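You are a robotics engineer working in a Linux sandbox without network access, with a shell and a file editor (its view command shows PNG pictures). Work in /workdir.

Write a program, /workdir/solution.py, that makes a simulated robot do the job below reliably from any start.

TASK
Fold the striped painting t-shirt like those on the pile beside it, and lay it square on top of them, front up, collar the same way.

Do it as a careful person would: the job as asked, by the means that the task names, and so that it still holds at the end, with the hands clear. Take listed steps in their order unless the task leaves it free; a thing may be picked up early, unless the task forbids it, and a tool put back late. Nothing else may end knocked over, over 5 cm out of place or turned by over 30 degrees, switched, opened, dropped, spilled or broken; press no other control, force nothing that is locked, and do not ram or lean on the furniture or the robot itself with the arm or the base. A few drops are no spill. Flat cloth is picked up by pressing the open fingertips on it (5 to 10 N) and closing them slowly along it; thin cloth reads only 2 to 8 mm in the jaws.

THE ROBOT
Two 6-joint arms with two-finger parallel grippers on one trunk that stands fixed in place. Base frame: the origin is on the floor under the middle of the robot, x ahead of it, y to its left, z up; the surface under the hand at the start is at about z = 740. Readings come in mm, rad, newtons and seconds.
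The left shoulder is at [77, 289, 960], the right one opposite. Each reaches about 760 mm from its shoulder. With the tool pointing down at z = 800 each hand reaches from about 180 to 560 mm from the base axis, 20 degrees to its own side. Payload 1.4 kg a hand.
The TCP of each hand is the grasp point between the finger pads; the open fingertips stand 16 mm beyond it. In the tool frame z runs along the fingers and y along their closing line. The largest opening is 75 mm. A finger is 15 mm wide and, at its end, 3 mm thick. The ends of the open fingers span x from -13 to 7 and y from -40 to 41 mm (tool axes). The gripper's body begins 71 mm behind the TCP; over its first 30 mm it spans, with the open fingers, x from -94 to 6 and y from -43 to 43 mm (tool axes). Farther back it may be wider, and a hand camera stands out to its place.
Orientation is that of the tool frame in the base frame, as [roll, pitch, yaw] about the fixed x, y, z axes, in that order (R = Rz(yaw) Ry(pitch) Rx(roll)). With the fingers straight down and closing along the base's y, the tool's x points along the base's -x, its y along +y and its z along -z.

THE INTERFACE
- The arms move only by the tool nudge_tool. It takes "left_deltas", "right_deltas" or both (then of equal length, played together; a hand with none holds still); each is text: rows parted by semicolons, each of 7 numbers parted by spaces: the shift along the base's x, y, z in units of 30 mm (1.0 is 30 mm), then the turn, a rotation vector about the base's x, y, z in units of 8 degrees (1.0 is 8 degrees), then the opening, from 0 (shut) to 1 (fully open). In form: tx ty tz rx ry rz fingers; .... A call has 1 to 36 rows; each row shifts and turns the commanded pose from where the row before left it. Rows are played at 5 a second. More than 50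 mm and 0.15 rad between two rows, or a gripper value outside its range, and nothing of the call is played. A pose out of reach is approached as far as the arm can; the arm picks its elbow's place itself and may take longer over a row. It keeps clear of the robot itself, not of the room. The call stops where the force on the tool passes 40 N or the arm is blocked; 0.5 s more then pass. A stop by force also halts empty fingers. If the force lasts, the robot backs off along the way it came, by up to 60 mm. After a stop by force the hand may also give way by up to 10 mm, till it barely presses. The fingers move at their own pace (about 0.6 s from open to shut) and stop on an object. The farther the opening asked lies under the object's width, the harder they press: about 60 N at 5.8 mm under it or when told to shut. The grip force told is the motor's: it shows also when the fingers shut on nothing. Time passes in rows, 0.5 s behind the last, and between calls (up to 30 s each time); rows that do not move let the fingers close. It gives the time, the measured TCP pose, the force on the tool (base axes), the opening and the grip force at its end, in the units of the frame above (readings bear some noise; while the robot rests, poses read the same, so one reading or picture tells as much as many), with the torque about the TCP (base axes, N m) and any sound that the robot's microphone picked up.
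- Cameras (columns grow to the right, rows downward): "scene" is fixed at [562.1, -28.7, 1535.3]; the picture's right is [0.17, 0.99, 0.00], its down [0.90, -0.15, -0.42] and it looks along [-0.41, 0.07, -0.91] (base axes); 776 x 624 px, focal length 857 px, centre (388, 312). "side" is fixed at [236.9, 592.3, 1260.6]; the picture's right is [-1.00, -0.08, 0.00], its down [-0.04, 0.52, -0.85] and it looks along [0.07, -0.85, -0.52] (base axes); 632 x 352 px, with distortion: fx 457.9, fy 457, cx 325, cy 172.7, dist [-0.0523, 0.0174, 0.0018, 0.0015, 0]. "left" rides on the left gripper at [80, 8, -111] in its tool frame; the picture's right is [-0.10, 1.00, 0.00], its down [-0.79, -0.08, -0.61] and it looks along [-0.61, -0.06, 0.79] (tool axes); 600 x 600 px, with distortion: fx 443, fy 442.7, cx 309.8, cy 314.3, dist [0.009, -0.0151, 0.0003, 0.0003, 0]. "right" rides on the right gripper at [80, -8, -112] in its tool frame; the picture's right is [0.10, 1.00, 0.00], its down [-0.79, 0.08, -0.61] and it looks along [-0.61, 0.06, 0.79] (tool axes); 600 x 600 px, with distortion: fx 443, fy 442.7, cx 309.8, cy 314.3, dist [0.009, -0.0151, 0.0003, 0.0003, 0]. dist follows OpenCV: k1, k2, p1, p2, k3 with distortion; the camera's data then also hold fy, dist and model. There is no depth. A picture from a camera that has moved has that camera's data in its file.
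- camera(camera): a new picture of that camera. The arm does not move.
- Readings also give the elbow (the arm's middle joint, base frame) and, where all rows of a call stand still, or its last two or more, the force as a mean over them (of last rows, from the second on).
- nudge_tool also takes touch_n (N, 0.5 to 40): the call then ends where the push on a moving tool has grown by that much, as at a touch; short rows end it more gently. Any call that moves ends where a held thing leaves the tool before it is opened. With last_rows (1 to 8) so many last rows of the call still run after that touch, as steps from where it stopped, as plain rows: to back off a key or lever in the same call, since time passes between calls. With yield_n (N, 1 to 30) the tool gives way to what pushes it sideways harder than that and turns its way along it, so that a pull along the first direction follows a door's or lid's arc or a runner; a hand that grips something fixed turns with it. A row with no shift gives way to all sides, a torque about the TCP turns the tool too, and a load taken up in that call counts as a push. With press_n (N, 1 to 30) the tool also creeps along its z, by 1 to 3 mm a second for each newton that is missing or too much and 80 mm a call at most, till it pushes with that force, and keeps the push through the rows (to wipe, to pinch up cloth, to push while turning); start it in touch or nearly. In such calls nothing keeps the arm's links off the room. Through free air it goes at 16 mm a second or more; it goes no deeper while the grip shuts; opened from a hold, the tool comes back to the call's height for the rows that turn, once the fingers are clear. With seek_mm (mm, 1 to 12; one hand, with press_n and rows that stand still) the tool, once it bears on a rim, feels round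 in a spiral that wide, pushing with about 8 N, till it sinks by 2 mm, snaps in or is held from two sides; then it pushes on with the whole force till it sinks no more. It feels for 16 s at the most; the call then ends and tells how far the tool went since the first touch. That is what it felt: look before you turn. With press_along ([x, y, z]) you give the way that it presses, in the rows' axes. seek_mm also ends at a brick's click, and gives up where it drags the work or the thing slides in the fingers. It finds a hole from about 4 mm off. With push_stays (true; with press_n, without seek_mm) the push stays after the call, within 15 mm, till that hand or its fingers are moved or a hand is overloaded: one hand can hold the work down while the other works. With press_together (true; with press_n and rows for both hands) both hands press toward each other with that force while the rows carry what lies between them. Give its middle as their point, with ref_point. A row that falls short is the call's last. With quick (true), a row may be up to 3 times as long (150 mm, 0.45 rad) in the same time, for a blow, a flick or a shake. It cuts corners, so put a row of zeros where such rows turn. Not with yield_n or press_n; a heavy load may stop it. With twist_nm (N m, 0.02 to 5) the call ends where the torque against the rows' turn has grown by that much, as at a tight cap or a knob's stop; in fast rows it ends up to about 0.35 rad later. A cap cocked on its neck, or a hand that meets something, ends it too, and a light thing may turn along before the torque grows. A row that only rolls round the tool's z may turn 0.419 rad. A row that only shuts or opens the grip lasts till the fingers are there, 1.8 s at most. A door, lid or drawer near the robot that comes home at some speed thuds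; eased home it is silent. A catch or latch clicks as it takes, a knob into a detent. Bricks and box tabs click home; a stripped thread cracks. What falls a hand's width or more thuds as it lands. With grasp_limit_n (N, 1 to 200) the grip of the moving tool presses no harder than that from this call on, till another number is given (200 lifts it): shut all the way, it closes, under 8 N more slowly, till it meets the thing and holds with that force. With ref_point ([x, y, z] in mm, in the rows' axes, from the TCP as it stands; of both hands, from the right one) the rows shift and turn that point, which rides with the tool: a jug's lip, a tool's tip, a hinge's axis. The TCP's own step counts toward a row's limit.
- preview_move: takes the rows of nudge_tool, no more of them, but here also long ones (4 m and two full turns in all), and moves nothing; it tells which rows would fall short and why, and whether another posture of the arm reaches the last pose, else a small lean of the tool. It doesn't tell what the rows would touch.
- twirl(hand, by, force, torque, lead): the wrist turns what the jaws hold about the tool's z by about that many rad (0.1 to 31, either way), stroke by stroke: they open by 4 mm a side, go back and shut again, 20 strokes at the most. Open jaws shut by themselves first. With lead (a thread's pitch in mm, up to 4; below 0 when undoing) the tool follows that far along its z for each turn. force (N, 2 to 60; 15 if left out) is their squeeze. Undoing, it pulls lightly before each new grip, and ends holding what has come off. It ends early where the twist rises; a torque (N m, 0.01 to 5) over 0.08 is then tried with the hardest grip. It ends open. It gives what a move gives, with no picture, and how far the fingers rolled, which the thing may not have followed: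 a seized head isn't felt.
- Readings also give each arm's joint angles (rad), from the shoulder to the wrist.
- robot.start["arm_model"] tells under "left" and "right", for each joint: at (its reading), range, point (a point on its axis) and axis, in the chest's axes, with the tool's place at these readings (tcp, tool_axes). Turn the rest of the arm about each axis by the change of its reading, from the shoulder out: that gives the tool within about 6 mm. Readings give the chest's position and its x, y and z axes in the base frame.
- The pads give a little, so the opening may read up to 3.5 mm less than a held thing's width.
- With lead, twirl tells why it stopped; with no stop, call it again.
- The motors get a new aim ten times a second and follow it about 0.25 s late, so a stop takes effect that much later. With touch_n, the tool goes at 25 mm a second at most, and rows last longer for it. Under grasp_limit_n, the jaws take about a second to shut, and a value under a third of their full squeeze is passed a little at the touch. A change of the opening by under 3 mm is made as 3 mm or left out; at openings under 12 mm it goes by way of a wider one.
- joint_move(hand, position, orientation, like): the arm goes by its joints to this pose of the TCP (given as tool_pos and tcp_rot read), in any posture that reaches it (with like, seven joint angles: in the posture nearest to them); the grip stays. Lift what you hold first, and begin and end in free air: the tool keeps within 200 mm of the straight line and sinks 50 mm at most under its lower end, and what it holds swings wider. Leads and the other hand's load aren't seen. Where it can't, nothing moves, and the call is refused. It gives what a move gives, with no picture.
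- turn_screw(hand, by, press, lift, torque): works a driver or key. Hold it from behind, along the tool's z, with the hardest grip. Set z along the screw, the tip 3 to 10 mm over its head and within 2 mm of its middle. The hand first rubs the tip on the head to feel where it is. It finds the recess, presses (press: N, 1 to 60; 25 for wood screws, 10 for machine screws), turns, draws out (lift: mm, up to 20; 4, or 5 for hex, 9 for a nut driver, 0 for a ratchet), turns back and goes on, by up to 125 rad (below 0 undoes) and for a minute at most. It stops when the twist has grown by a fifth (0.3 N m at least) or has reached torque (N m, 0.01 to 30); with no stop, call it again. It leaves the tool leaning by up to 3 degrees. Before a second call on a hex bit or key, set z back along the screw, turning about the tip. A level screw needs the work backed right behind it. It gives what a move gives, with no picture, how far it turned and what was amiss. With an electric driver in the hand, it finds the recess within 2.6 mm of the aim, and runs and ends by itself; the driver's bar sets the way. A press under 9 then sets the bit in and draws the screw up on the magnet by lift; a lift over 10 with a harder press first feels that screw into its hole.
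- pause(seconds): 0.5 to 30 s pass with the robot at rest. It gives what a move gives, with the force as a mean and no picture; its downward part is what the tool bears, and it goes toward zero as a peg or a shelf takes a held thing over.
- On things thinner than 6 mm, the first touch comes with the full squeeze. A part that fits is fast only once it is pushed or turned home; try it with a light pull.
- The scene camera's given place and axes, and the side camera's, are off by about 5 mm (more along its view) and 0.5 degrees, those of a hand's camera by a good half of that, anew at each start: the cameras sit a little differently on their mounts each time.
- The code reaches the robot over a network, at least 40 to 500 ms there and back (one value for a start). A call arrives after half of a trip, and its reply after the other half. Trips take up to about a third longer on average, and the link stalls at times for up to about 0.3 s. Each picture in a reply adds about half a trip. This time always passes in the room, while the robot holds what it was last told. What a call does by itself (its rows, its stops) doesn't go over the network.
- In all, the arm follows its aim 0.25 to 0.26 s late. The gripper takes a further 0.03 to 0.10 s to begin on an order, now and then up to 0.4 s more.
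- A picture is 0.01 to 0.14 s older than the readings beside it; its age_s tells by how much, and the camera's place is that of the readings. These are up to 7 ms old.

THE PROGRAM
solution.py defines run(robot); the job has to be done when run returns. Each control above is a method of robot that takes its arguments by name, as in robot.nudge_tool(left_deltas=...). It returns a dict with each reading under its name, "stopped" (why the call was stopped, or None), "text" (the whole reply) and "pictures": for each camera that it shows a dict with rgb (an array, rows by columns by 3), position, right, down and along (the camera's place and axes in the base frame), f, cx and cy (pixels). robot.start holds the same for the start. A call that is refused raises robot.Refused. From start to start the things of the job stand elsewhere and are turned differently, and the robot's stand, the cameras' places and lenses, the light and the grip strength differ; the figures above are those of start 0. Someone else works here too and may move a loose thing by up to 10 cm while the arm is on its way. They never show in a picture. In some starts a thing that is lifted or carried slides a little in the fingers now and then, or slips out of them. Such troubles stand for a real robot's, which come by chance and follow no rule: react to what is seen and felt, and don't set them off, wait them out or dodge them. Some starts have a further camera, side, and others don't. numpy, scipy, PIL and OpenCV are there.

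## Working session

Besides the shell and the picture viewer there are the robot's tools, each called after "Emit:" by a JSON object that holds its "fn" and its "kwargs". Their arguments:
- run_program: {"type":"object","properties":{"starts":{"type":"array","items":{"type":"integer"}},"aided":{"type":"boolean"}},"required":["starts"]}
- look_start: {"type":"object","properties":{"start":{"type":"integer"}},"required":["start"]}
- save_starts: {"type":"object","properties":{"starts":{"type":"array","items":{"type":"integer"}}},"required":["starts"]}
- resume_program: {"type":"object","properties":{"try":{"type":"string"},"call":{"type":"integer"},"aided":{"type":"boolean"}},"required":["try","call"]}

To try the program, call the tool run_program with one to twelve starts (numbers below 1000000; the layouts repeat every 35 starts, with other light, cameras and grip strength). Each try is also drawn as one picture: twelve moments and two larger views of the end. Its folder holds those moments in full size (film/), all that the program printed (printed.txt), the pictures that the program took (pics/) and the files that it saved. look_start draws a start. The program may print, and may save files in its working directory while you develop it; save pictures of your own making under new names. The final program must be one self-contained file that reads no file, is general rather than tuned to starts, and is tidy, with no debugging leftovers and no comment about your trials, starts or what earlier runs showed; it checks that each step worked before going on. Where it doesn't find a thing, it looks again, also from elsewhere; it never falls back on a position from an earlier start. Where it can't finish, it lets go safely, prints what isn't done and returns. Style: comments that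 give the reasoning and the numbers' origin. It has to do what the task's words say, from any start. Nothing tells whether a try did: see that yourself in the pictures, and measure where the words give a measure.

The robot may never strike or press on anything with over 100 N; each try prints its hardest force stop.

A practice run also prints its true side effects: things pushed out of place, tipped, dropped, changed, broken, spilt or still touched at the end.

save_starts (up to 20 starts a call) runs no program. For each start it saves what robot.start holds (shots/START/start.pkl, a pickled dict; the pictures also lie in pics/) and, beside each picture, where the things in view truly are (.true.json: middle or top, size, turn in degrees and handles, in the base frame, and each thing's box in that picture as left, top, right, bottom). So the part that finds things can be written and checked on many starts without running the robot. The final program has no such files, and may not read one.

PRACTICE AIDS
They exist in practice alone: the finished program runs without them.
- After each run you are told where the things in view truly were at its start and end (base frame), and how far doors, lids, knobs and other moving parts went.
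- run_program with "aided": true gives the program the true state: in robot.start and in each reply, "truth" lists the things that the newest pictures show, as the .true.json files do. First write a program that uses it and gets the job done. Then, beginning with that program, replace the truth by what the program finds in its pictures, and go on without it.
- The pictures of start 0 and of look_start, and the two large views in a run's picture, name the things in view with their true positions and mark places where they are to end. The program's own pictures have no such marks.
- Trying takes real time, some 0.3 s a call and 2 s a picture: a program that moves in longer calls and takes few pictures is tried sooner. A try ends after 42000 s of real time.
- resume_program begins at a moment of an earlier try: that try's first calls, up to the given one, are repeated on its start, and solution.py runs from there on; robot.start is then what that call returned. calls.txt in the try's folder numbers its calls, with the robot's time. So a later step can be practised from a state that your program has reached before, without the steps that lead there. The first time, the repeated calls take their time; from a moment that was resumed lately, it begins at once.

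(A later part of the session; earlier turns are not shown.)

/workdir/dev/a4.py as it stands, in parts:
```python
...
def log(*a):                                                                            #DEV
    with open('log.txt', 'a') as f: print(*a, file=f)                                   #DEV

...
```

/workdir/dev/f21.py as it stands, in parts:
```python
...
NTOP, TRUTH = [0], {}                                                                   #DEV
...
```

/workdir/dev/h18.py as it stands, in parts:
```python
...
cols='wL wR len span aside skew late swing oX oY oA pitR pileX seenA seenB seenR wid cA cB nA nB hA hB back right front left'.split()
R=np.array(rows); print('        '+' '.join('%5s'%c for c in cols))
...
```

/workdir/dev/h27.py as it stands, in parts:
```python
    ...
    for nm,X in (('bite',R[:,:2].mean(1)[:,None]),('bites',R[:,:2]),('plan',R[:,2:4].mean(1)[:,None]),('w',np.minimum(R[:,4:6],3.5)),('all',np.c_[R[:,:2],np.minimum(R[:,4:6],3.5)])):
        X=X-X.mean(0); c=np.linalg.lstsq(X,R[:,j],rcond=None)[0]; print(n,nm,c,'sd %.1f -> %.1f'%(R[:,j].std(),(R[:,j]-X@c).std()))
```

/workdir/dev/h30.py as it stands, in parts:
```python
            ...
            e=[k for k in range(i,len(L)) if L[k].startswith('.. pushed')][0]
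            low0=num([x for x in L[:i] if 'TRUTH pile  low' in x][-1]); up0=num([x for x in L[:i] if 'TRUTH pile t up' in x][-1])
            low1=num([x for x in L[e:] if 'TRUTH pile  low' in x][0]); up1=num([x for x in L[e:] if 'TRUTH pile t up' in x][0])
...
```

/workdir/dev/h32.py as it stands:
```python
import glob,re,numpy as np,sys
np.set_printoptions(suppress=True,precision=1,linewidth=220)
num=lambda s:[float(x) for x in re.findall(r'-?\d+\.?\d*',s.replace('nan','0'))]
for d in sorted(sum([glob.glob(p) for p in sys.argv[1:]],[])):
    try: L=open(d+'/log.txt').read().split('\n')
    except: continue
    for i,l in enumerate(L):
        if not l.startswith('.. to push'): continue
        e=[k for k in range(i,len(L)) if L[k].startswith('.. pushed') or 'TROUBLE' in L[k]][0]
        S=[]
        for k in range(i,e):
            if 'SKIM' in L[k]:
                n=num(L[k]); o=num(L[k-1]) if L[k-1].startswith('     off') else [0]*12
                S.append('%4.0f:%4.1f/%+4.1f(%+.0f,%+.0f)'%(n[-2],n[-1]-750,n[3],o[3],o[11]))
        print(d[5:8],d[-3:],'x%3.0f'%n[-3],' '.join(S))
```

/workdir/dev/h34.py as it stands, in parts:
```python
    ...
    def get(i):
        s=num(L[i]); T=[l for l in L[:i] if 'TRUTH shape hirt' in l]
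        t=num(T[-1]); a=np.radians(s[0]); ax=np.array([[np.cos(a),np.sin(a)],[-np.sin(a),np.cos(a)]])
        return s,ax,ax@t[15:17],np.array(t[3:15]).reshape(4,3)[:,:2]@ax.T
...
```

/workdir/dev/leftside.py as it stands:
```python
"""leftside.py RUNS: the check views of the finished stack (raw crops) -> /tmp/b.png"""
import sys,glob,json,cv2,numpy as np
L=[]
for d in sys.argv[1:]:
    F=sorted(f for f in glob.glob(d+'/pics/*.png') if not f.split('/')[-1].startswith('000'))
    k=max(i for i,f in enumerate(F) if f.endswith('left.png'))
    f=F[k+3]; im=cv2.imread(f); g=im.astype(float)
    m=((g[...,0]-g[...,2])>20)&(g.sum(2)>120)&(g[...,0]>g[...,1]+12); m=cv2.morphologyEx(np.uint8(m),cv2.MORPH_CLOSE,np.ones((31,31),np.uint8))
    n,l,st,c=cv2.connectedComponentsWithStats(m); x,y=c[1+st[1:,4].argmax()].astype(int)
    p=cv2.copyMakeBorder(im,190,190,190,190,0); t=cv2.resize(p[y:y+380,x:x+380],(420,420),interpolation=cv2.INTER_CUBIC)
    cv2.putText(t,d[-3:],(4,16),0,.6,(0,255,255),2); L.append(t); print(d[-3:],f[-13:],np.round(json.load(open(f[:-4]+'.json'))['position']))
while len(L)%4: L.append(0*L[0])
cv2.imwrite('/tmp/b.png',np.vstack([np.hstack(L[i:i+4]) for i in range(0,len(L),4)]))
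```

View /tmp/a.png

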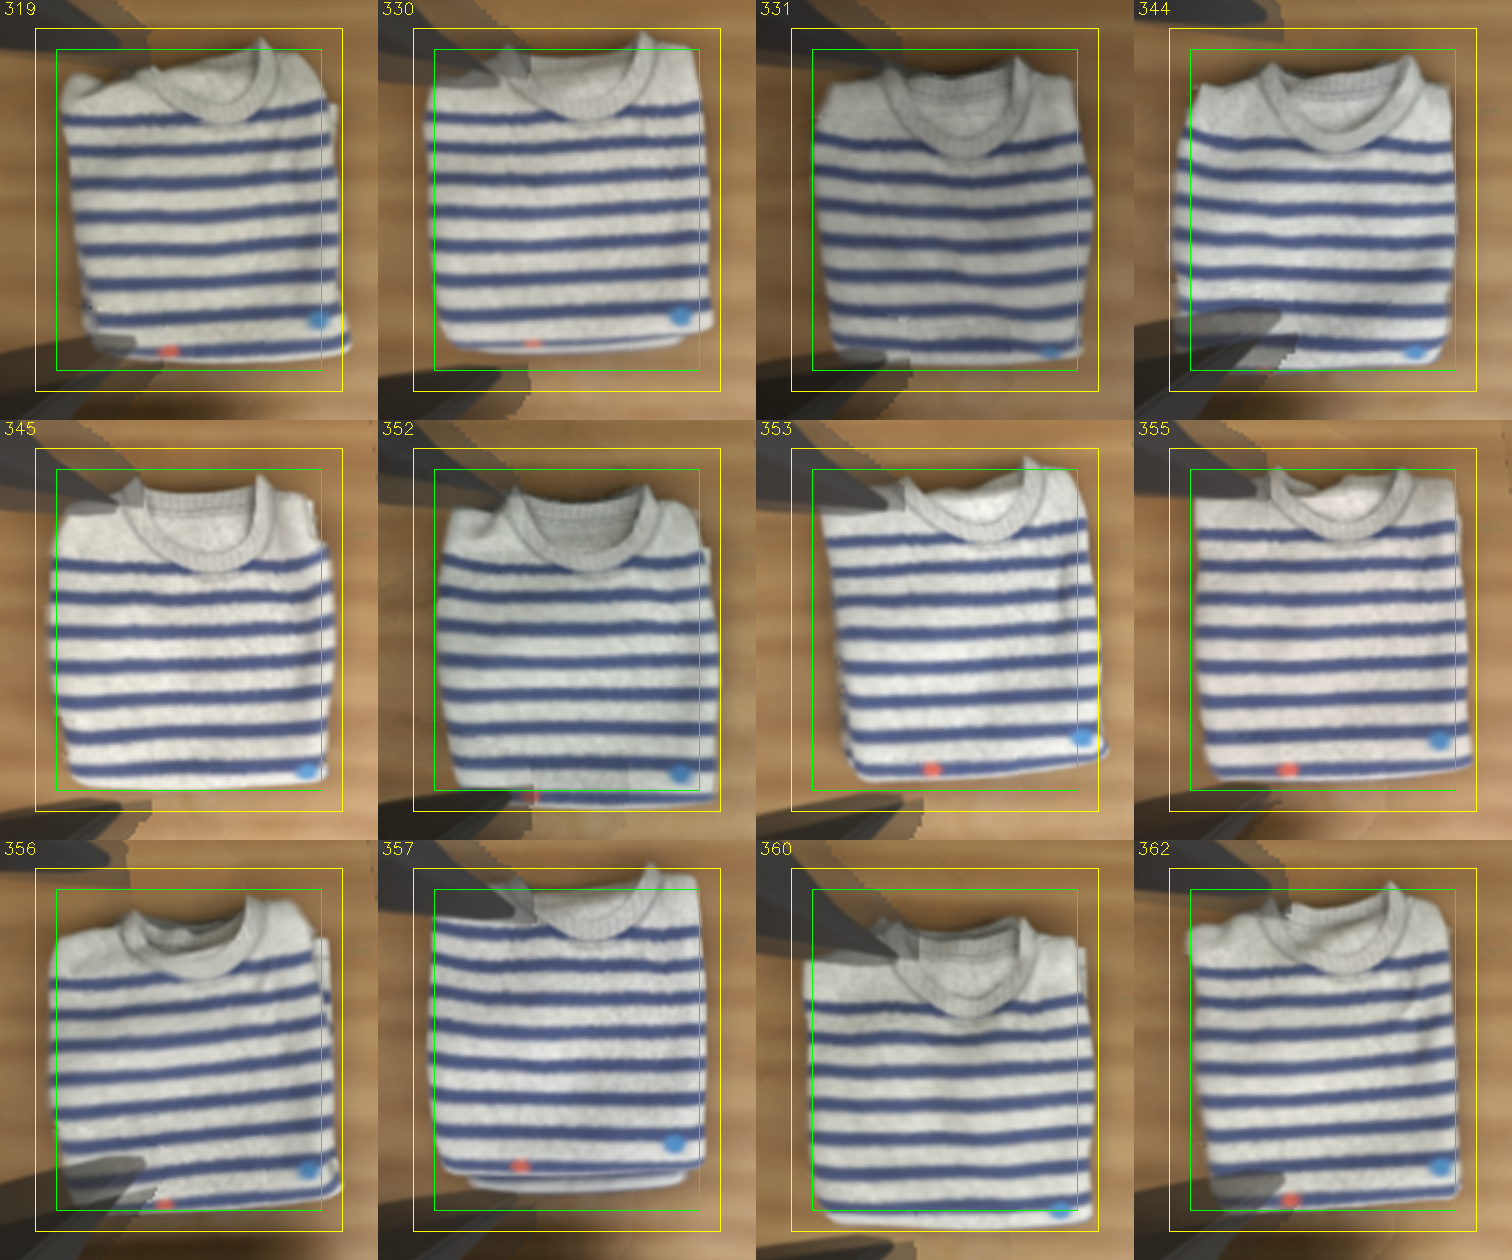

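```bash
cd /workdir && python3 dev/h32.py 'runs/038_*' | cut -c1-330; for d in runs/038_*; do echo $d $(grep -E 'HEM|S4 len' $d/log.txt | tr -s ' '); done; grep -E 'TROUBLE|STOPPED|CUT' runs/038_*/log.txt | cut -c1-200; cat dev/h18.py | head -50
```

```text
038 319 x334 -481: 2.9/+0.0(-2,-0) -460: 2.0/+3.1(-0,-3) -380:-0.1/+2.0(-0,-2) -396: 3.7/+0.0(-1,-1) -379: 0.3/+2.3(+1,-1) -296: 0.5/+2.9(+2,-2)
038 319 x328 -109: 5.2/+0.0(-2,-3) -123: 1.7/+0.8(+1,-2) -202:-2.6/+0.1(+1,-3) -187: 4.0/+0.0(-2,-0) -205: 1.8/+2.0(-1,-2) -282:-1.6/+1.3(+1,-2)
038 330 x337 -583: 3.9/+0.0(-2,-2) -562: 0.5/+2.1(-2,-1) -477: 0.5/+2.7(+1,-3) -494: 3.6/+0.0(-2,-2) -476: 1.4/+2.4(-1,+0) -389: 0.9/+2.1(+1,-1) -404: 4.2/+0.0(-1,-2) -386: 1.9/+1.8(+0,-1) -300:-0.1/+1.0(+2,+0)
038 330 x328  -90: 6.4/+0.0(-2,-2) -106: 0.1/-0.4(+0,-0) -196: 1.3/+0.4(-0,-0) -180: 6.1/+0.0(-1,-0) -199: 1.2/-0.1(+1,-3) -287:-0.5/-0.3(+0,+2) -270: 5.4/+0.0(-1,-2) -289: 2.1/+0.6(+1,-0) -379:-0.8/-0.5(+0,-1)
038 331 x340 -584: 4.4/+0.0(-2,-2) -565: 0.4/+1.6(-1,-1) -478: 0.6/+2.2(-0,-3) -494: 4.9/+0.0(-2,-0) -476: 0.9/+1.1(-1,-3) -389: 1.3/+1.2(+0,-2) -404: 4.4/+0.0(-1,-2) -386: 2.1/+1.6(+0,-1) -298: 0.9/+0.5(+1,-0)
038 331 x337  -97: 5.3/+0.0(-3,-3) -114: 0.5/+0.7(+0,-2) -200: 2.6/+1.3(+0,-3) -187: 7.0/+0.0(-4,-1) -204:-0.6/-1.0(-1,-2) -292:-0.1/+0.5(-1,-2) -275: 6.2/+0.0(-2,-3) -294: 1.0/-0.2(-2,+0) -382: 0.1/-0.2(-1,-3)
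038 344 x337 -531: 2.8/+0.0(-1,-0) -512: 1.8/+3.2(-1,-3) -444:-0.5/+2.4(+1,-2) -459: 2.2/+0.0(+1,-2) -441: 1.9/+3.8(+2,-1) -372: 1.3/+2.9(+3,-0) -387: 2.8/+0.0(-1,-0) -369: 1.7/+3.2(+2,-1) -298:-1.2/+2.5(+3,-3)
038 344 x330  -86: 1.5/+0.0(-1,-1) -103: 1.2/+4.5(+0,-2) -174: 1.2/+4.3(+1,-1) -161: 1.5/+0.0(-0,+2) -178: 1.7/+4.5(+2,-1) -251: 1.2/+3.7(+4,-2) -237: 2.8/+0.0(+1,-1) -254: 1.7/+3.2(+2,-2) -328:-0.3/+2.5(+4,+0)
038 345 x381 -582: 1.9/+0.0(-2,-1) -563: 1.5/+4.1(-2,-2) -476: 1.6/+3.6(-1,-1) -492: 3.1/+0.0(-3,-1) -474: 1.4/+2.9(-1,-1) -388: 1.8/+2.5(+1,+1) -403: 5.3/+0.0(-2,+0) -385:-0.9/+0.7(-1,-2) -300: 1.1/+2.5(+2,-1)
038 345 x363  -90: 2.6/+0.0(-3,-1) -106: 1.3/+3.4(-1,-2) -194: 1.5/+3.1(-2,-1) -180: 3.8/+0.0(-2,-2) -196: 0.7/+2.2(-0,-3) -287:-0.4/+2.5(+1,-1) -271: 4.1/+0.0(-3,-1) -289: 0.9/+1.9(-0,-3) -379:-0.7/+2.1(-0,-1)
038 352 x330 -585: 4.2/+0.0(-2,-2) -564: 0.2/+1.8(-2,-2) -479: 0.4/+2.6(+0,-1) -495: 3.7/+0.0(-2,-1) -477: 0.9/+2.3(-0,-0) -389: 0.6/+2.4(+0,-3) -406: 4.5/+0.0(-2,-1) -387: 1.1/+1.5(+0,-1) -298: 0.9/+1.4(-0,+1)
038 352 x329 -102: 3.4/+0.0(-2,-1) -118: 1.0/+2.6(+0,-1) -205: 0.8/+2.5(-0,-4) -190: 4.0/+0.0(-2,-1) -207: 0.0/+2.0(+0,-1) -292: 1.8/+3.0(+1,+2) -277: 3.7/+0.0(-2,+1) -295: 2.3/+2.3(-0,-2) -382:-0.3/+0.9(-1,-2)
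038 353 x386 -583:-0.4/+0.0(-1,-1) -564: 0.9/+6.4(-1,-1) -478: 0.7/+6.5(-0,-2) -494: 0.4/+0.0(-1,-1) -476: 1.2/+5.6(-0,-1) -389: 0.0/+5.4(+1,-3) -404:-0.2/+0.0(-2,-1) -385: 2.0/+6.2(-1,+0) -299: 0.7/+5.2(+3,-1)
038 353 x382  -97: 1.1/+0.0(-1,-2) -113: 0.9/+4.9(+0,-1) -200:-0.4/+4.9(+0,-3) -185: 0.7/+0.0(-2,-1) -202: 0.7/+5.3(+0,-2) -289: 0.8/+5.6(+1,-1) -273: 0.1/+0.0(-2,-1) -291: 1.8/+5.9(+0,+0) -378:-0.1/+5.1(+0,-1)
038 355 x328 -531: 3.7/+0.0(-2,-1) -511: 0.2/+2.3(+0,-0) -444: 2.5/+3.1(+1,+1) -458: 4.0/+0.0(-2,-2) -440: 1.3/+2.0(-1,-1) -369: 0.3/+1.7(-1,-4) -386: 4.3/+0.0(-1,-1) -368: 0.5/+1.7(+1,-1) -298: 0.9/+2.2(+0,-2)
038 355 x321  -99: 4.5/+0.0(-2,-1) -112: 3.0/+1.5(-0,-1) -185:-0.8/-0.5(-1,-1) -169: 5.4/+0.0(-1,-3) -187: 1.3/+0.6(+1,-1) -255:-0.8/+0.3(+1,-2) -238: 6.3/+0.0(-0,-1) -258: 0.7/-0.3(+2,-2) -326:-0.6/-0.0(+2,+0)
038 356 x336 -433: 5.0/+0.0(-2,-1) -413: 1.1/+1.0(-1,-1) -358:-1.1/+1.0(+1,-2) -375: 4.0/+0.0(-1,-1) -355: 0.2/+2.0(+0,-1) -298: 2.9/+2.8(+2,-2)
038 356 x327  -91: 4.1/+0.0(-2,+0) -107: 1.3/+1.9(-1,-2) -167:-0.5/+1.6(+0,+0) -152: 3.7/+0.0(-2,-3) -169: 1.2/+2.3(+1,-1) -229: 0.8/+2.0(+2,-2)
038 357 x339 -480: 2.1/+0.0(+0,-2) -463: 0.7/+3.9(+2,-1) -382: 0.5/+4.2(+2,-0) -398: 2.8/+0.0(-1,-1) -380: 2.3/+3.2(+1,-2) -298:-1.2/+1.9(+2,-1)
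038 357 x317  -88: 2.7/+0.0(-9,-3) -104: 0.0/+3.3(-9,+0) -192:-0.6/+4.3(-8,-3) -177: 1.2/+0.0(-9,-1) -194: 2.3/+4.8(-8,-1) -282: 1.4/+3.5(-9,+1)
038 360 x379 -584: 3.0/+0.0(-4,-1) -564: 0.8/+3.0(-4,-3) -482: 3.0/+3.2(-0,-0) -495: 2.6/+0.0(-3,+0) -478: 2.7/+3.4(-2,-1) -392:-0.1/+1.7(+2,-2) -407: 3.6/+0.0(-3,-0) -389: 2.3/+2.4(-1,-2) -300: 0.7/+1.1(+2,-4)
038 360 x372  -94: 4.3/+0.0(-4,-2) -110: 0.8/+1.7(-4,+1) -197: 0.2/+1.8(-2,-1) -182: 4.5/+0.0(-3,-0) -199: 0.6/+1.5(-1,-1) -287: 2.5/+1.9(+0,-0) -271: 3.8/+0.0(-4,-3) -288: 1.5/+2.2(+1,+2) -373: 5.5/+1.8(+7,+4)
038 362 x332 -482:-0.3/+0.0(-4,-2) -462: 0.3/+6.3(-4,-2) -382: 1.9/+7.0(-1,-1) -398: 0.1/+0.0(-4,-0) -380: 0.8/+5.9(-2,-1) -296: 0.7/+6.1(-2,+0)
038 362 x314  -89:-0.4/+0.0(-4,-2) -107: 0.9/+6.4(-4,-1) -190: 1.1/+6.5(-2,-2) -176:-1.4/+0.0(-3,+0) -193: 2.3/+7.4(-1,+0) -280: 1.3/+6.1(-3,-1)
runs/038_start319 S4 length 393 span 140 aside -9 skew -5.7 HEM end 316 expected 328 swing -21 beside -1.00
runs/038_start330 S4 length 389 span 143 aside -1 skew -5.7 HEM end 330 expected 323 swing -0 beside -1.00
runs/038_start331 S4 length 397 span 139 aside -3 skew 4.9 HEM end 338 expected 332 swing 1 beside -1.00
runs/038_start344 S4 length 391 span 138 aside 0 skew 3.3 HEM end 330 expected 325 swing 21 beside -1.00
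runs/038_start345 S4 length 394 span 141 aside -5 skew -2.7 HEM end 328 expected 328 swing -21 beside -1.00
runs/038_start352 S4 length 403 span 131 aside 1 skew -6.9 HEM end 322 expected 339 swing -19 beside -1.00
runs/038_start353 S4 length 394 span 141 aside -4 skew -8.7 HEM end 336 expected 328 swing -25 beside -1.00
runs/038_start355 S4 length 394 span 141 aside -1 skew -8.4 HEM end 333 expected 329 swing -11 beside -1.00
runs/038_start356 S4 length 397 span 141 aside -1 skew -3.9 HEM end 336 expected 331 swing 3 beside -1.00
runs/038_start357 S4 length 395 span 136 aside -3 skew -6.6 HEM end 332 expected 330 swing -6 beside -1.00
runs/038_start360 S4 length 401 span 152 aside -3 skew 2.3 HEM end 341 expected 334 swing -13 beside -1.00
runs/038_start362 S4 length 394 span 142 aside -3 skew -5.8 HEM end 325 expected 329 swing -2 beside -1.00
runs/038_start353/log.txt:     CUT 11 tips [ 258.6 -107.2  832.5  599.1 -168.9  842.2] w [46. 46.]
runs/038_start357/log.txt:     CUT 2 tips [ 362.7  238.9  998.9  410.2 -195.9 1041.3] w [27.7 72.5]
runs/038_start362/log.txt:[pinch] rows 17 t=57.4 real 138 STOPPED stopped in row 15 (left hand): the held thing left the tool; the commanded pose is now the measured one ['stopped in row 15 (left hand
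runs/038_start362/log.txt:     CUT 14 tips [221.   14.9 749.8 587.9   0.7 746.7] w [7.7 7. ]
import glob,re,numpy as np,sys
num=lambda s:[float(x) for x in re.findall(r'-?\d+\.?\d*',s)]
np.set_printoptions(suppress=True,precision=1,linewidth=250)
rows=[];names=[]
for d in sorted(sum([glob.glob(p) for p in sys.argv[1:]],[]),key=lambda d:(d[-3:],d)):
    try:
        L=open(d+'/log.txt').read().split('\n')
        k=[i for i,l in enumerate(L) if l.startswith('    S4 length')][-1]
        last=lambda key:[l for l in L[:k] if l.startswith(key)][-1]
        nxt=lambda key:[l for l in L[k:] if l.startswith(key)][0]
        s4=num(L[k].replace('S4','')); g=num(last('    GRIP')); off=num(last('    OFF')); p=num(last('    pinch')); pile=np.array(num(last('    PILE'))[:5])
        h=num(nxt('    HEM')); res=num(nxt('    RESULT')); up=num(nxt('    TRUTH done t up')); sh=np.array(num(nxt('    TRUTH done hirt')))
        a=np.radians(up[3]+89); ax=np.array([[np.cos(a),np.sin(a)],[-np.sin(a),np.cos(a)]])
        rel=lambda q:ax@(np.array(q[:2])-up[:2])
        hem=(rel(sh[3:6])+rel(sh[6:9]))/2
        wid=num(last('    SHAPE').split('widths')[1])
        row=[g[0],g[1],s4[0],s4[1],s4[2],s4[3],h[0]-h[1],h[2],*off,p[8],pile[0],*rel(pile),pile[2]-up[3]-89,np.mean(wid[1:4]),*rel(sh[:3]),*rel(sh[15:18]),*hem,*res]
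        rows.append(row); names.append(d[5:8]+' '+d[-3:])
    except Exception as e: print(d,'skip',repr(e))
cols='wL wR len span aside skew late swing oX oY oA pitR pileX seenA seenB seenR wid cA cB nA nB hA hB back right front left'.split()
R=np.array(rows); print('        '+' '.join('%5s'%c for c in cols))
for n,r in zip(names,R): print(n,' '.join('%5.0f'%x if i>1 else '%5.1f'%x for i,x in enumerate(r)))
print('mean   ',' '.join('%5.0f'%x for x in R.mean(0))); print('std    ',' '.join('%5.1f'%x for x in R.std(0)))
C=np.corrcoef(R.T)
for j in range(17,len(cols)):
    print(cols[j],' '.join('%s %.2f'%(cols[i],C[i,j]) for i in np.argsort(-abs(C[:17,j]))[:5]))
np.savez('/tmp/h18.npz',R=R,cols=cols,names=names)
```

```bash
cd /workdir && python3 dev/sidecheck.py runs/038_* >/dev/null; python3 dev/leftside.py runs/038_* > /dev/null; ls runs/037_start351; for d in runs/038_*; do echo $d $(grep -E 'GRIP' $d/log.txt | sed 's/lag.*//' | tr -s ' ') $(grep YOKE $d/log.txt| sed 's/.*ratio//'); done
```

```text
calls.txt
film
film.png
pics
printed.txt
solution.py
runs/038_start319 GRIP [3.1 3.4] GRIP [3. 3.5] GRIP [3.6 3.5] 0.77
runs/038_start330 GRIP [2.9 2.9] GRIP [3.1 2.4] GRIP [5.9 4.4] 0.77
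runs/038_start331 GRIP [3.2 3.2] GRIP [3.2 3.1] GRIP [2.4 2.4] GRIP [4.4 2.4] 0.09 0.10
runs/038_start344 GRIP [3.6 3.4] GRIP [2.9 4.1] GRIP [2.6 3.8] GRIP [3.4 3.8] 0.16
runs/038_start345 GRIP [3. 3.] GRIP [4.2 2.7] GRIP [4. 4.6] 0.25
runs/038_start352 GRIP [3.2 2.9] GRIP [5.8 4.3] GRIP [4.3 0. ] GRIP [4.3 2.9] 0.14
runs/038_start353 GRIP [3.2 3. ] GRIP [2.8 2.8] GRIP [4.2 3.2] 0.72
runs/038_start355 GRIP [2.9 3.4] GRIP [5. 2.4] GRIP [2.9 5.5] 0.80
runs/038_start356 GRIP [3.1 3.2] GRIP [6.8 2.6] GRIP [3.4 3.1] 0.21
runs/038_start357 GRIP [2.7 2.7] GRIP [6.2 4.3] GRIP [3.1 2.7] -0.04 0.78
runs/038_start360 GRIP [3.3 3.3] GRIP [3.2 2.3] GRIP [3. 2.] -0.07 -0.07
runs/038_start362 GRIP [3.2 2.9] GRIP [3. 2.9] GRIP [6.1 3.2] 0.29
```

View /tmp/c.png

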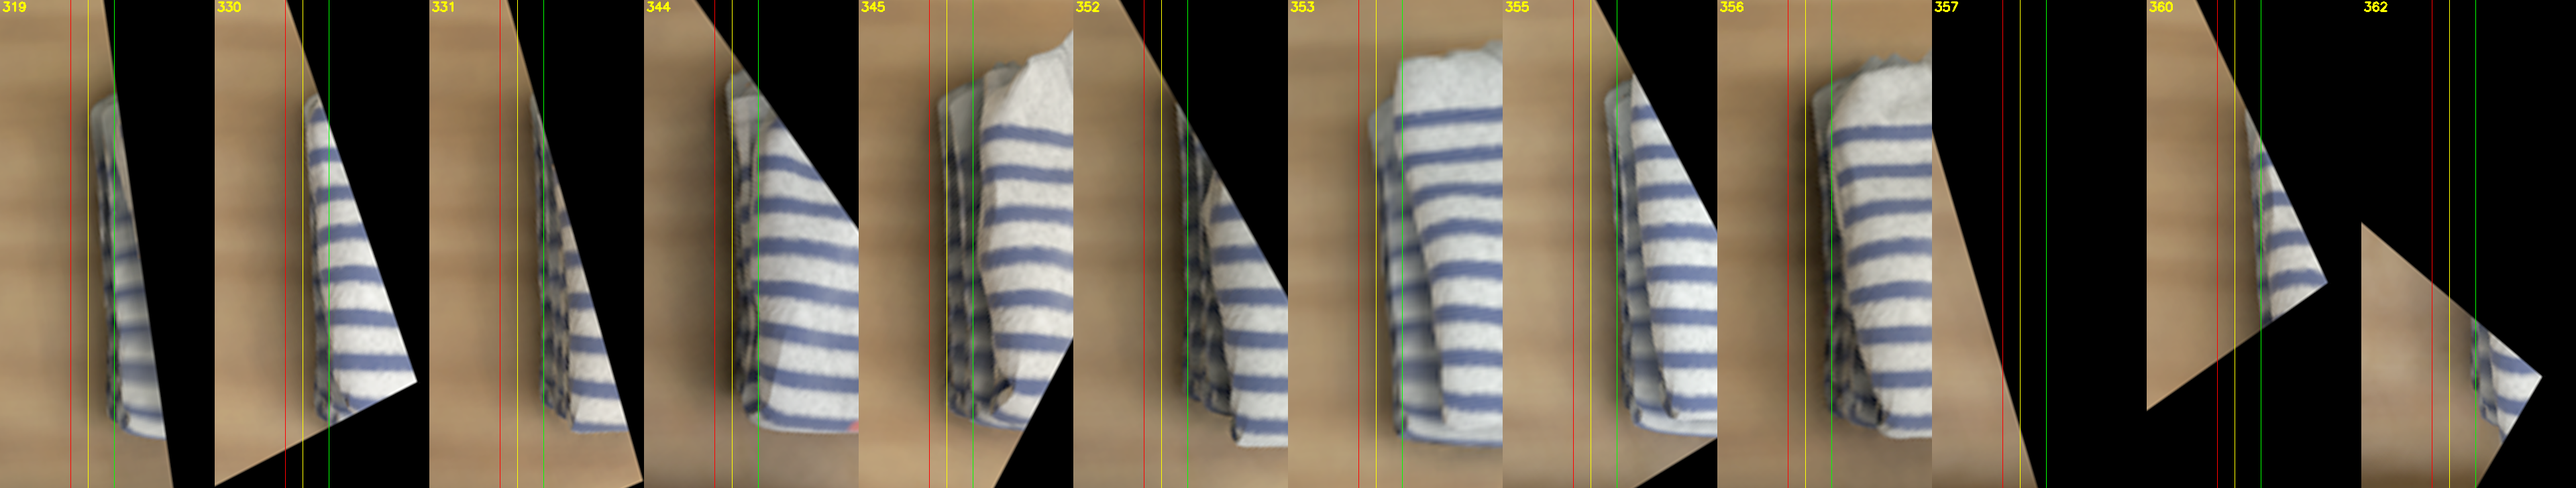

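```bash
cd /workdir && python3 dev/h18.py 'runs/038_*'; python3 dev/h18.py 'runs/035_*' 'runs/031_*' | tail -13;  python3 dev/h18.py 'runs/035_*' 'runs/031_*' 'runs/038_*' | tail -12; python3 - <<'E'
import numpy as np
np.set_printoptions(suppress=True,precision=2,linewidth=200)
Z=np.load('/tmp/h18.npz'); R=Z['R']; cols=list(Z['cols']); names=Z['names']
new=np.array([n.startswith('038') for n in names])*1.
def fit(y,xs):
    X=np.c_[np.ones(len(R)),np.array([R[:,cols.index(x)]-(R[:,cols.index(x)].mean() if x in('len','span','pileX','pitR','wid','wL','wR') else 0) for x in xs]).T,new]; Y=R[:,cols.index(y)]
    b=np.linalg.lstsq(X,Y,rcond=None)[0]; r=Y-X@b; se=np.sqrt(np.diag(np.linalg.inv(X.T@X))*r.var()*len(Y)/(len(Y)-X.shape[1]))
    print(y,'sd %.1f -> %.1f'%(Y.std(),r.std()),' '.join('%s %.2f±%.2f'%t for t in zip(['c']+xs+['new'],b,se)))
for y in('cB','hB','nB','right','left'):
    fit(y,['swing','skew','aside','seenB']); fit(y,['swing'])
for y in('cA','hA','nA','back','front'):
    fit(y,['len','late','wR','wL','seenA']); fit(y,['wR','seenA'])
E
```

```text
           wL    wR   len  span aside  skew  late swing    oX    oY    oA  pitR pileX seenA seenB seenR   wid    cA    cB    nA    nB    hA    hB  back right front  left
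038 319   3.6   3.5   393   140    -9    -6   -12   -21    -2    -4     2    17   447    -1    -3     2   161     1   -13   108    -2    76   -25     6   -17     9    -3
038 330   5.9   4.4   389   143    -1    -6     7    -0     0    -5     3    15   420     0    -4     2   174     6    -3   112    -7    93     0     7   -11     9     4
038 331   4.4   2.4   397   139    -3     5     6     1     2    -2     2    21   443    -2    -8     2   167   -13    -5    92    -8    84    12     1   -14   -10     3
038 344   3.4   3.8   391   138     0     3     5    21    -2     4     2    24   437    -3    -6     2   175   -12    11    98    -9    77    24     0    -0    -4    16
038 345   4.0   4.6   394   141    -5    -3     0   -21    -6    -4     2    18   432    -2    -1     1   167    -4    -5   103   -15    90    12     4   -15    -1     2
038 352   4.3   2.9   403   131     1    -7   -17   -19    -0    -8    -1    19   436    -5    -5     1   169   -19    -8    95    -5    59   -16    -9   -14   -11     3
038 353   4.2   3.2   394   141    -4    -9     8   -25    -1    -8     2    19   440    -3    -3     2   166    -2   -13   102   -10    80   -10     6   -13    11    -7
038 355   2.9   5.5   394   141    -1    -8     4   -11    -4    -2    -0    18   427    -1     1     1   175     3    -9   109   -12    82    -3     6   -15     2    -5
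038 356   3.4   3.1   397   141    -1    -4     5     3    -3     2     2    18   435    -2    -4     2   175    -9    -3    83    -4    74    -4    -1    -9    -3    11
038 357   3.1   2.7   395   136    -3    -7     2    -6    -3     4     3    15   430     2    -6     2   172    14     1   120   -11    96     7     6    -7    17     5
038 360   3.0   2.0   401   152    -3     2     7   -13    -4     1     1    16   425    -7    -1     1   177   -21    -6    89   -12    74    -9    -9    -9   -16     7
038 362   6.1   3.2   394   142    -3    -6    -4    -2    -4     4     2    17   423    -1    -3     2   168    -7     0   105    -3    72    10    -0    -3     5    -1
mean        4     3   395   140    -3    -4     1    -8    -2    -2     2    18   433    -2    -4     2   170    -5    -4   101    -8    80     0     1   -11     1     3
std       1.0   1.0   3.7   4.7   2.5   4.5   7.7  12.7   2.3   4.4   1.1   2.3   8.0   2.2   2.3   0.4   4.8   9.9   6.2  10.3   3.8   9.9  13.3   5.3   4.9   9.5   6.1
cA seenA 0.89 len -0.65 skew -0.58 oA 0.55 pitR -0.51
cB swing 0.87 oY 0.72 seenR 0.56 wid 0.52 aside 0.47
nA seenA 0.72 len -0.57 skew -0.54 pitR -0.51 wR 0.42
nB late -0.51 wL 0.44 oX 0.41 wid -0.34 seenB -0.26
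hA oA 0.73 seenA 0.73 len -0.61 late 0.58 seenR 0.40
hB swing 0.69 oY 0.54 skew 0.51 seenR 0.50 late 0.46
back seenA 0.85 len -0.82 wR 0.59 oA 0.56 seenR 0.46
right oY 0.75 swing 0.75 seenR 0.64 wid 0.51 aside 0.42
front seenA 0.80 len -0.67 skew -0.65 oA 0.61 seenR 0.53
left swing 0.75 skew 0.63 wid 0.59 oY 0.58 aside 0.47
035 506   3.9   2.8   393   136    -2    -4    10     4     4   -12    -0    21   437     1    -7     2   168    -3     1    96    13    90    -0     4    -7     1    13
mean        3     3   393   142    -2    -4     7    -4    -1    -3     2    19   434    -1    -5     2   173    -1     0    98     2    90     7     4    -5     4     8
std       0.9   0.7   6.4   6.0   3.5   7.2   5.7   7.6   4.0   6.6   1.1   3.1  11.8   2.4   1.5   0.4   6.1   6.8   4.8  21.5   6.7   9.1  11.1   2.8   4.6   7.8   6.4
cA len -0.70 wR 0.60 aside -0.58 span 0.47 wL 0.44
cB seenR 0.45 swing 0.43 oY 0.36 seenA 0.31 late -0.28
nA oY 0.39 skew 0.39 wL 0.32 aside -0.31 wid -0.30
nB wid -0.53 skew 0.29 aside -0.29 oA -0.24 wL -0.24
hA len -0.56 late 0.51 aside -0.44 span 0.37 pitR 0.36
hB swing 0.45 seenR 0.42 skew -0.41 oY 0.39 seenB -0.35
back len -0.52 oA -0.49 seenB 0.47 aside -0.47 wR 0.34
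right oY 0.42 seenR 0.42 oX -0.31 oA 0.29 seenB -0.27
front wL 0.58 wR 0.57 skew 0.45 len -0.45 aside -0.40
left oA -0.43 seenR 0.38 swing 0.32 len -0.30 wR 0.29
mean        4     3   394   142    -2    -4     5    -6    -1    -2     2    19   434    -2    -5     2   172    -3    -1    99    -2    86     4     3    -7     3     6
std       1.0   0.8   5.7   5.6   3.2   6.4   7.1   9.7   3.6   6.0   1.2   2.9  10.7   2.4   1.9   0.4   5.8   8.2   5.8  18.6   7.5  10.5  12.2   4.1   5.3   8.5   6.7
cA len -0.64 seenA 0.55 wR 0.43 aside -0.41 span 0.26
cB swing 0.66 seenB -0.46 seenR 0.44 oY 0.37 seenA 0.28
nA oY 0.34 aside -0.31 wR 0.30 wid -0.29 wL 0.28
nB seenB -0.35 wR -0.26 wid -0.26 wL -0.24 late 0.22
hA late 0.63 len -0.57 span 0.34 oA 0.34 aside -0.29
hB swing 0.58 seenR 0.43 seenB -0.43 oY 0.38 seenA 0.33
back len -0.56 seenA 0.40 late 0.33 aside -0.33 wR 0.32
right swing 0.49 seenR 0.43 seenB -0.41 oY 0.39 oA 0.36
front seenA 0.54 len -0.49 wR 0.38 aside -0.36 wL 0.35
left swing 0.51 seenB -0.37 seenR 0.32 len -0.27 late 0.27
cB sd 5.8 -> 3.8 c -1.54±2.35 swing 0.36±0.09 skew 0.04±0.11 aside -0.22±0.25 seenB -0.63±0.41 new -2.75±1.59
cB sd 5.8 -> 4.0 c 1.95±0.92 swing 0.36±0.07 new -3.54±1.51
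hB sd 12.2 -> 9.1 c 0.86±5.64 swing 0.72±0.21 skew -0.27±0.27 aside -0.52±0.60 seenB -1.34±0.98 new -2.41±3.82
hB sd 12.2 -> 9.8 c 9.76±2.22 swing 0.70±0.18 new -4.28±3.65
nB sd 7.5 -> 5.4 c -2.19±3.34 swing 0.02±0.12 skew 0.22±0.16 aside -0.50±0.35 seenB -0.75±0.58 new -9.12±2.27
nB sd 7.5 -> 5.9 c 1.53±1.34 swing -0.02±0.11 new -9.91±2.21
right sd 5.3 -> 4.1 c -7.09±2.50 swing 0.23±0.09 skew -0.05±0.12 aside -0.14±0.27 seenB -0.43±0.44 new -3.88±1.70
right sd 5.3 -> 4.2 c -4.39±0.95 swing 0.23±0.08 new -4.47±1.56
left sd 6.7 -> 5.1 c 6.26±3.16 swing 0.34±0.12 skew 0.18±0.15 aside -0.35±0.34 seenB -0.65±0.55 new -3.34±2.14
left sd 6.7 -> 5.5 c 9.42±1.24 swing 0.32±0.10 new -4.05±2.04
cA sd 8.2 -> 4.7 c 0.74±1.56 len -0.84±0.20 late -0.09±0.15 wR 1.03±1.43 wL -1.66±1.14 seenA 1.77±0.43 new -0.38±2.48
cA sd 8.2 -> 6.1 c 1.08±1.44 wR 3.92±1.42 seenA 1.35±0.49 new -4.72±2.49
hA sd 10.5 -> 6.4 c 85.94±2.11 len -0.90±0.27 late 0.56±0.20 wR -1.71±1.94 wL -2.26±1.54 seenA 1.25±0.59 new -1.02±3.36
hA sd 10.5 -> 9.0 c 90.87±2.14 wR 2.62±2.11 seenA 0.44±0.72 new -11.07±3.69
nA sd 18.6 -> 16.7 c 104.24±5.51 len -0.77±0.71 late -0.58±0.53 wR 2.62±5.07 wL 1.12±4.03 seenA 1.46±1.53 new 0.67±8.77
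nA sd 18.6 -> 17.4 c 101.12±4.13 wR 4.94±4.07 seenA 1.66±1.40 new 2.14±7.12
back sd 4.1 -> 2.9 c 4.72±0.95 len -0.32±0.12 late 0.02±0.09 wR 0.83±0.87 wL -0.98±0.69 seenA 0.59±0.26 new -1.44±1.51
back sd 4.1 -> 3.3 c 5.17±0.78 wR 1.91±0.77 seenA 0.37±0.26 new -3.64±1.35
front sd 8.5 -> 5.9 c 7.00±1.94 len -0.65±0.25 late -0.24±0.19 wR 0.82±1.79 wL 0.55±1.42 seenA 1.52±0.54 new -2.24±3.09
front sd 8.5 -> 6.7 c 6.08±1.59 wR 3.21±1.57 seenA 1.52±0.54 new -3.17±2.75
```

```bash
cd /workdir && cat > dev/h35.py <<'E'
import glob,re,numpy as np,sys
num=lambda s:[float(x) for x in re.findall(r'-?\d+\.?\d*',s)]
np.set_printoptions(suppress=True,precision=1,linewidth=250)
rows=[];names=[]
for d in sorted(sum([glob.glob(p) for p in sys.argv[1:]],[])):
    try:
        L=open(d+'/log.txt').read().split('\n')
        k=[i for i,l in enumerate(L) if l.startswith('    S4 length')][-1]
        last=lambda key:[l for l in L[:k] if l.startswith(key)][-1]
        nxt=lambda key:[l for l in L[k:] if l.startswith(key)][0]
        s4=num(L[k].replace('S4','')); g=num(last('    GRIP')); pile=np.array(num(last('    PILE'))[:5]); S=num(last('    SHAPE'))
        h=num(nxt('    HEM')); res=num(nxt('    RESULT')); up=num(nxt('    TRUTH done t up')); sh=np.array(num(nxt('    TRUTH done hirt'))); up0=num(last('    TRUTH pile t up')); lo0=num(last('    TRUTH pile  low'))
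        t0=np.array(num(last('    TRUTH shape hirt'))); b=np.radians(S[0]); al=np.array([-np.sin(b),np.cos(b)])
        a=np.radians(up[3]+89); ax=np.array([[np.cos(a),np.sin(a)],[-np.sin(a),np.cos(a)]])
        rel=lambda q:ax@(np.array(q[:2])-up[:2])
        hem=(rel(sh[3:6])+rel(sh[6:9]))/2; tot=S[2]-S[1]; mid=S[2]-s4[0]
        ng=len([l for l in L[[i for i,l in enumerate(L) if l.startswith('    SHAPE')][-1]:k] if l.startswith('    GRIP')])
        row=[s4[0],tot,tot-s4[0],mid-t0[15:17]@al,S[1]-t0[15:17]@al,S[2]-t0[15:17]@al,(g[3]+g[5])/2,g[0],g[1],ng,h[0]-h[1],pile[3],rel(pile)[0],rel(up0)[0],rel(lo0)[0],rel(sh[:3])[0],rel(sh[15:18])[0],sh[17],hem[0],res[0],res[2]]
        rows.append(row); names.append(d[5:8]+' '+d[-3:])
    except Exception as e: print(d,'skip',repr(e))
cols='len tot depth dNeck e0 e1 lagy wL wR n late pL seenA up0 lo0 cA nA nZ hA back front'.split()
R=np.array(rows); print('        '+' '.join('%5s'%c for c in cols))
for n,r in zip(names,R): print(n,' '.join('%5.0f'%x if i not in(7,8) else '%5.1f'%x for i,x in enumerate(r)))
print('mean   ',' '.join('%5.0f'%x for x in R.mean(0))); print('std    ',' '.join('%5.1f'%x for x in R.std(0)))
def fit(y,xs):
    X=np.c_[np.ones(len(R)),np.array([R[:,cols.index(x)]-R[:,cols.index(x)].mean() for x in xs]).T]; Y=R[:,cols.index(y)]
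    b=np.linalg.lstsq(X,Y,rcond=None)[0]; r=Y-X@b; se=np.sqrt(np.diag(np.linalg.inv(X.T@X))*r.var()*len(Y)/(len(Y)-X.shape[1]))
    print(y,'sd %.1f -> %.1f'%(Y.std(),r.std()),' '.join('%s %.2f±%.2f'%t for t in zip(['c']+xs,b,se)))
for y in('cA','hA','front','back'):
    fit(y,['len']); fit(y,['tot','depth']); fit(y,['tot','depth','late','wR','pL']); fit(y,['tot','depth','late','seenA'])
E
python3 dev/h35.py 'runs/031_*' 'runs/035_*' 'runs/038_*'
```

```text
          len   tot depth dNeck    e0    e1  lagy    wL    wR     n  late    pL seenA   up0   lo0    cA    nA    nZ    hA  back front
031 184   398   441    43    29   -14   427     6   3.3   3.1     1    10   224    -2     0     9    -5   103   783    88     2     5
031 229   386   437    51    34   -16   420     8   2.2   2.6     1    16   226    -2     0    12    -1    97   798   104     6    -2
031 237   400   443    43    27   -16   427     7   2.9   2.2     1    14   222    -5     0    13    -7    35   829    86     7   -18
031 287   393   438    45    34   -11   427     7   3.8   2.7     1     3   224     1     0    12     4   109   789    92     6     1
031 316   387   436    49    30   -19   417     9   3.0   3.0     1    11   223    -3     0    11     6   106   800   104     6     8
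031 323   396   442    46    34   -12   430     7   4.2   2.8     1     0   223     1     0    12    -3   115   782    81     6     8
031 501   402   445    43    25   -18   427     6   3.0   2.5     1    -1   224    -3     0    13   -10   103   783    74    -1     3
031 502   398   441    43    30   -13   428     7   3.5   2.1     1    -1   222    -1     0     9   -11   102   787    74    -1    -1
031 503   388   434    46    34   -12   422     7   6.1   4.5     1    10   225    -1     0    10     5   110   783    96     6    14
031 504   403   445    42    29   -12   432     7   3.4   2.0     1    -3   223     2     0    12   -11   102   784    72    -0     4
031 505   392   436    44    34   -10   426     8   3.2   3.0     1     3   223     1     0    11     9    33   817   106     7    -5
031 506   400   444    44    26   -18   426     5   2.0   2.2     2    17   224    -3     0    12   -16    80   787    94    -2    -9
035 184   392   439    47    30   -17   422     6   3.5   2.9     1     9   225    -3     0    11     0   109   793    92     4     5
035 229   396   437    41    25   -16   421     8   3.0   1.9     1     8   226    -3     0    10    -9   103   795    83     3     1
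035 237   384   435    51    31   -20   415     5   2.9   3.2     1    11   224    -4     0    13     7   105   794    99     8     9
035 239   381   436    54    39   -15   420     4   3.0   3.0     3     5   224    -6     0    12    -3   104   794    92     6     6
035 284   391   438    46    36   -10   427     7   4.4   4.2     1    12   223     3     0    13     1   105   790    91     5     9
035 287   399   441    42    30   -13   429     6   3.4   2.5     1    -2   225     1     0    13     0   111   783    88     7    12
035 316   394   438    44    25   -18   419     8   2.8   2.1     1     3   223    -4     0    12     2   107   800    97     7     6
035 319   391   438    47    33   -14   424     7   2.8   4.2     2    11   223    -2     0    12    -3   110   788    79     5     3
035 331   388   436    48    32   -16   420     2   3.6   2.9     3     5   224    -2     0    12     1    77   792    89     5    -4
035 333   379   434    55    44   -11   423     7   5.2   4.2     1    11   225     3     0    11    12   125   785    91     4    22
035 334   398   441    43    30   -13   428     7   3.0   3.0     1    11   225     1     0    12     3   106   790    93     5     6
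035 506   393   436    43    30   -13   423     6   3.9   2.8     1    10   226     1     0    14    -3    96   799    90     4     1
038 319   393   437    44    34   -10   427     6   3.6   3.5     1   -12   225    -1     0    14     1   108   783    76     6     9
038 330   389   437    48    36   -12   425     6   5.9   4.4     1     7   224     0     0    11     6   112   787    93     7     9
038 331   397   443    46    30   -16   427     5   4.4   2.4     2     6   225    -2     0    12   -13    92   790    84     1   -10
038 344   391   439    48    36   -12   427     4   3.4   3.8     2     5   225    -3     0    14   -12    98   796    77     0    -4
038 345   394   443    49    32   -18   426     6   4.0   4.6     1     0   224    -2     0    11    -4   103   791    90     4    -1
038 352   403   447    44    26   -18   429     3   4.3   2.9     2   -17   224    -5     0    12   -19    95   783    59    -9   -11
038 353   394   438    44    29   -15   423     5   4.2   3.2     1     8   226    -3     0    11    -2   102   783    80     6    11
038 355   394   438    44    31   -14   425     7   2.9   5.5     1     4   225    -1     0    14     3   109   783    82     6     2
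038 356   397   443    46    30   -16   427     6   3.4   3.1     1     5   223    -2     0    13    -9    83   785    74    -1    -3
038 357   395   440    45    35    -9   430     7   3.1   2.7     1     2   224     2     0    11    14   120   769    96     6    17
038 360   401   446    45    27   -19   428     8   3.0   2.0     1     7   223    -7     0    10   -21    89   788    74    -9   -16
038 362   394   440    46    32   -13   426     6   6.1   3.2     1    -4   224    -1     0    12    -7   105   783    72    -0     5
mean      394   439    46    31   -14   425     6     4     3     1     5   224    -2     0    12    -3    99   790    86     3     3
std       5.7   3.5   3.2   4.0   3.0   3.8   1.4   1.0   0.8   0.5   7.1   1.0   2.4   0.0   1.3   8.2  18.6  10.2  10.5   4.1   8.5
cA sd 8.2 -> 6.3 c -2.67±1.07 len -0.92±0.19
cA sd 8.2 -> 5.4 c -2.67±0.94 tot -1.75±0.30 depth -0.05±0.33
cA sd 8.2 -> 5.1 c -2.67±0.93 tot -1.81±0.34 depth -0.21±0.35 late -0.02±0.14 wR 1.70±1.27 pL -1.41±1.03
cA sd 8.2 -> 4.5 c -2.67±0.81 tot -1.41±0.28 depth 0.22±0.29 late -0.03±0.12 seenA 1.34±0.37
hA sd 10.5 -> 8.6 c 86.48±1.48 len -1.04±0.26
hA sd 10.5 -> 8.3 c 86.48±1.44 tot -1.69±0.45 depth 0.29±0.50
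hA sd 10.5 -> 6.6 c 86.48±1.21 tot -1.61±0.44 depth 0.11±0.45 late 0.67±0.19 wR -1.87±1.65 pL -1.29±1.34
hA sd 10.5 -> 6.8 c 86.48±1.21 tot -1.16±0.42 depth 0.14±0.44 late 0.71±0.19 seenA 0.60±0.55
front sd 8.5 -> 7.4 c 2.57±1.27 len -0.73±0.22
front sd 8.5 -> 7.0 c 2.57±1.22 tot -1.35±0.38 depth 0.02±0.43
front sd 8.5 -> 6.7 c 2.57±1.22 tot -1.34±0.44 depth 0.00±0.46 late -0.23±0.19 wR 1.62±1.66 pL 0.18±1.35
front sd 8.5 -> 5.9 c 2.57±1.05 tot -1.05±0.37 depth 0.41±0.38 late -0.23±0.16 seenA 1.56±0.48
back sd 4.1 -> 3.4 c 3.37±0.58 len -0.40±0.10
back sd 4.1 -> 2.8 c 3.37±0.49 tot -0.89±0.16 depth -0.17±0.17
back sd 4.1 -> 2.7 c 3.37±0.50 tot -0.87±0.18 depth -0.26±0.18 late 0.08±0.08 wR 0.55±0.67 pL -0.57±0.55
back sd 4.1 -> 2.7 c 3.37±0.48 tot -0.76±0.17 depth -0.13±0.18 late 0.08±0.07 seenA 0.35±0.22
```

```bash
cd /workdir && python3 dev/h18.py 'runs/035_*' 'runs/031_*' 'runs/038_*' >/dev/null; python3 - <<'E'
import numpy as np, itertools
np.set_printoptions(suppress=True,precision=2,linewidth=200)
Z=np.load('/tmp/h18.npz'); R=Z['R']; cols=list(Z['cols']); names=Z['names']
new=np.array([n.startswith('038') for n in names])*1.
def fit(y,xs,show=True):
    X=np.c_[np.ones(len(R)),np.array([R[:,cols.index(x)]-R[:,cols.index(x)].mean() for x in xs]).T,new]; Y=R[:,cols.index(y)]
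    b=np.linalg.lstsq(X,Y,rcond=None)[0]; r=Y-X@b; se=np.sqrt(np.diag(np.linalg.inv(X.T@X))*r.var()*len(Y)/(len(Y)-X.shape[1]))
    return r.std(),y+' sd %.1f -> %.1f '%(Y.std(),r.std())+' '.join('%s %.2f±%.2f'%t for t in zip(['c']+xs+['new'],b,se))
for y in('cB','hB','right','left','nB'):
    o=sorted(fit(y,['swing',x]) for x in 'wL wR len span aside skew late oX oY oA pitR pileX wid'.split())
    for k in o[:3]: print(k[1])
i=np.argsort(R[:,cols.index('swing')])
for k in i: print(names[k],*['%5.0f'%R[k,cols.index(c)] for c in('swing','skew','aside','cB','hB','nB','right','left')])
E
```

```text
cB sd 5.8 -> 3.9 c 0.12±0.84 swing 0.31±0.08 oY 0.20±0.12 new -3.96±1.49
cB sd 5.8 -> 3.9 c -0.19±0.86 swing 0.38±0.07 len -0.18±0.12 new -3.06±1.52
cB sd 5.8 -> 3.9 c 0.06±0.86 swing 0.41±0.08 wid -0.17±0.14 new -3.78±1.51
hB sd 12.2 -> 9.3 c 5.39±2.05 swing 0.69±0.17 oA 2.60±1.46 new -2.69±3.65
hB sd 12.2 -> 9.4 c 6.25±2.06 swing 0.59±0.19 oY 0.47±0.30 new -5.26±3.63
hB sd 12.2 -> 9.6 c 5.86±2.08 swing 0.70±0.18 skew -0.31±0.26 new -4.10±3.63
right sd 5.3 -> 3.8 c -5.46±0.84 swing 0.16±0.08 oY 0.29±0.12 new -5.08±1.48
right sd 5.3 -> 4.0 c -5.89±0.87 swing 0.23±0.07 oA 1.13±0.62 new -3.78±1.56
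right sd 5.3 -> 4.1 c -5.87±0.90 swing 0.23±0.07 wR -1.20±0.89 new -3.83±1.61
left sd 6.7 -> 5.1 c 7.31±1.11 swing 0.37±0.09 len -0.37±0.16 new -3.06±1.97
left sd 6.7 -> 5.1 c 7.82±1.12 swing 0.43±0.11 wid -0.36±0.18 new -4.57±1.97
left sd 6.7 -> 5.2 c 7.94±1.14 swing 0.33±0.10 oA -1.47±0.82 new -4.95±2.04
nB sd 7.5 -> 5.0 c 1.93±1.08 swing 0.16±0.10 wid -0.64±0.18 new -10.84±1.90
nB sd 7.5 -> 5.7 c 1.65±1.24 swing 0.07±0.12 aside -0.57±0.36 new -10.00±2.16
nB sd 7.5 -> 5.8 c 1.66±1.25 swing -0.02±0.11 skew 0.20±0.16 new -10.03±2.19
038 353   -25    -9    -4   -13   -10   -10   -13    -7
038 319   -21    -6    -9   -13   -25    -2   -17    -3
035 333   -21     3    -7    -0    -0     6    -6     5
038 345   -21    -3    -5    -5    12   -15   -15     2
038 352   -19    -7     1    -8   -16    -5   -14     3
035 237   -15    -4   -11    -4    -5     7    -8     7
031 316   -14    -4   -10    -5     8     7    -6     6
031 502   -13    -3     1    -4     4    -1    -9     2
038 360   -13     2    -3    -6    -9   -12    -9     7
035 239   -12    18    -2     0     1     4    -9    12
038 355   -11    -8    -1    -9    -3   -12   -15    -5
035 334   -10    -8     1    -3     5     3    -6    -4
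031 237    -9    -7    -1    -4   -13    -3    -9     2
035 316    -8    -6    -5    -4    -2    -3    -8     0
031 229    -8    -6    -3    -1     7     3    -4    16
031 503    -8    -0    -3    -3    -4   -11   -11     8
035 229    -7    -5    -1    -1    -0     5    -6    -0
038 357    -6    -7    -3     1     7   -11    -7     5
035 331    -5   -25    -5    11    36    -4    -1    16
031 504    -5    -6     2     2     9     1    -3    10
038 362    -2    -6    -3     0    10    -3    -3    -1
035 319    -1    -1     0     1    -7    13    -8    20
031 506    -1   -15     2    -3    11    -0    -7    10
035 184    -1    -2    -3     5    14     9     5     6
031 501    -0    -5    -0    -2     2     2    -6     0
031 505     0    -7     3    -3     6   -14    -7     5
038 330    -0    -6    -1    -3     0    -7   -11     4
038 331     1     5    -3    -5    12    -8   -14     3
035 287     2    -3     0    12    27     7    10    15
038 356     3    -4    -1    -3    -4    -4    -9    11
035 506     4    -4    -2     1    -0    13    -7    13
031 287     5     1    -2     9    17     7    -2    19
035 284     6    -0    -2     3    19    -7    -8    12
031 323     7    -5    -1    -3     7    -1   -11     5
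031 184     9    -9     2     2    20    -4    -4     6
038 344    21     3     0    11    24    -9    -0    16
```

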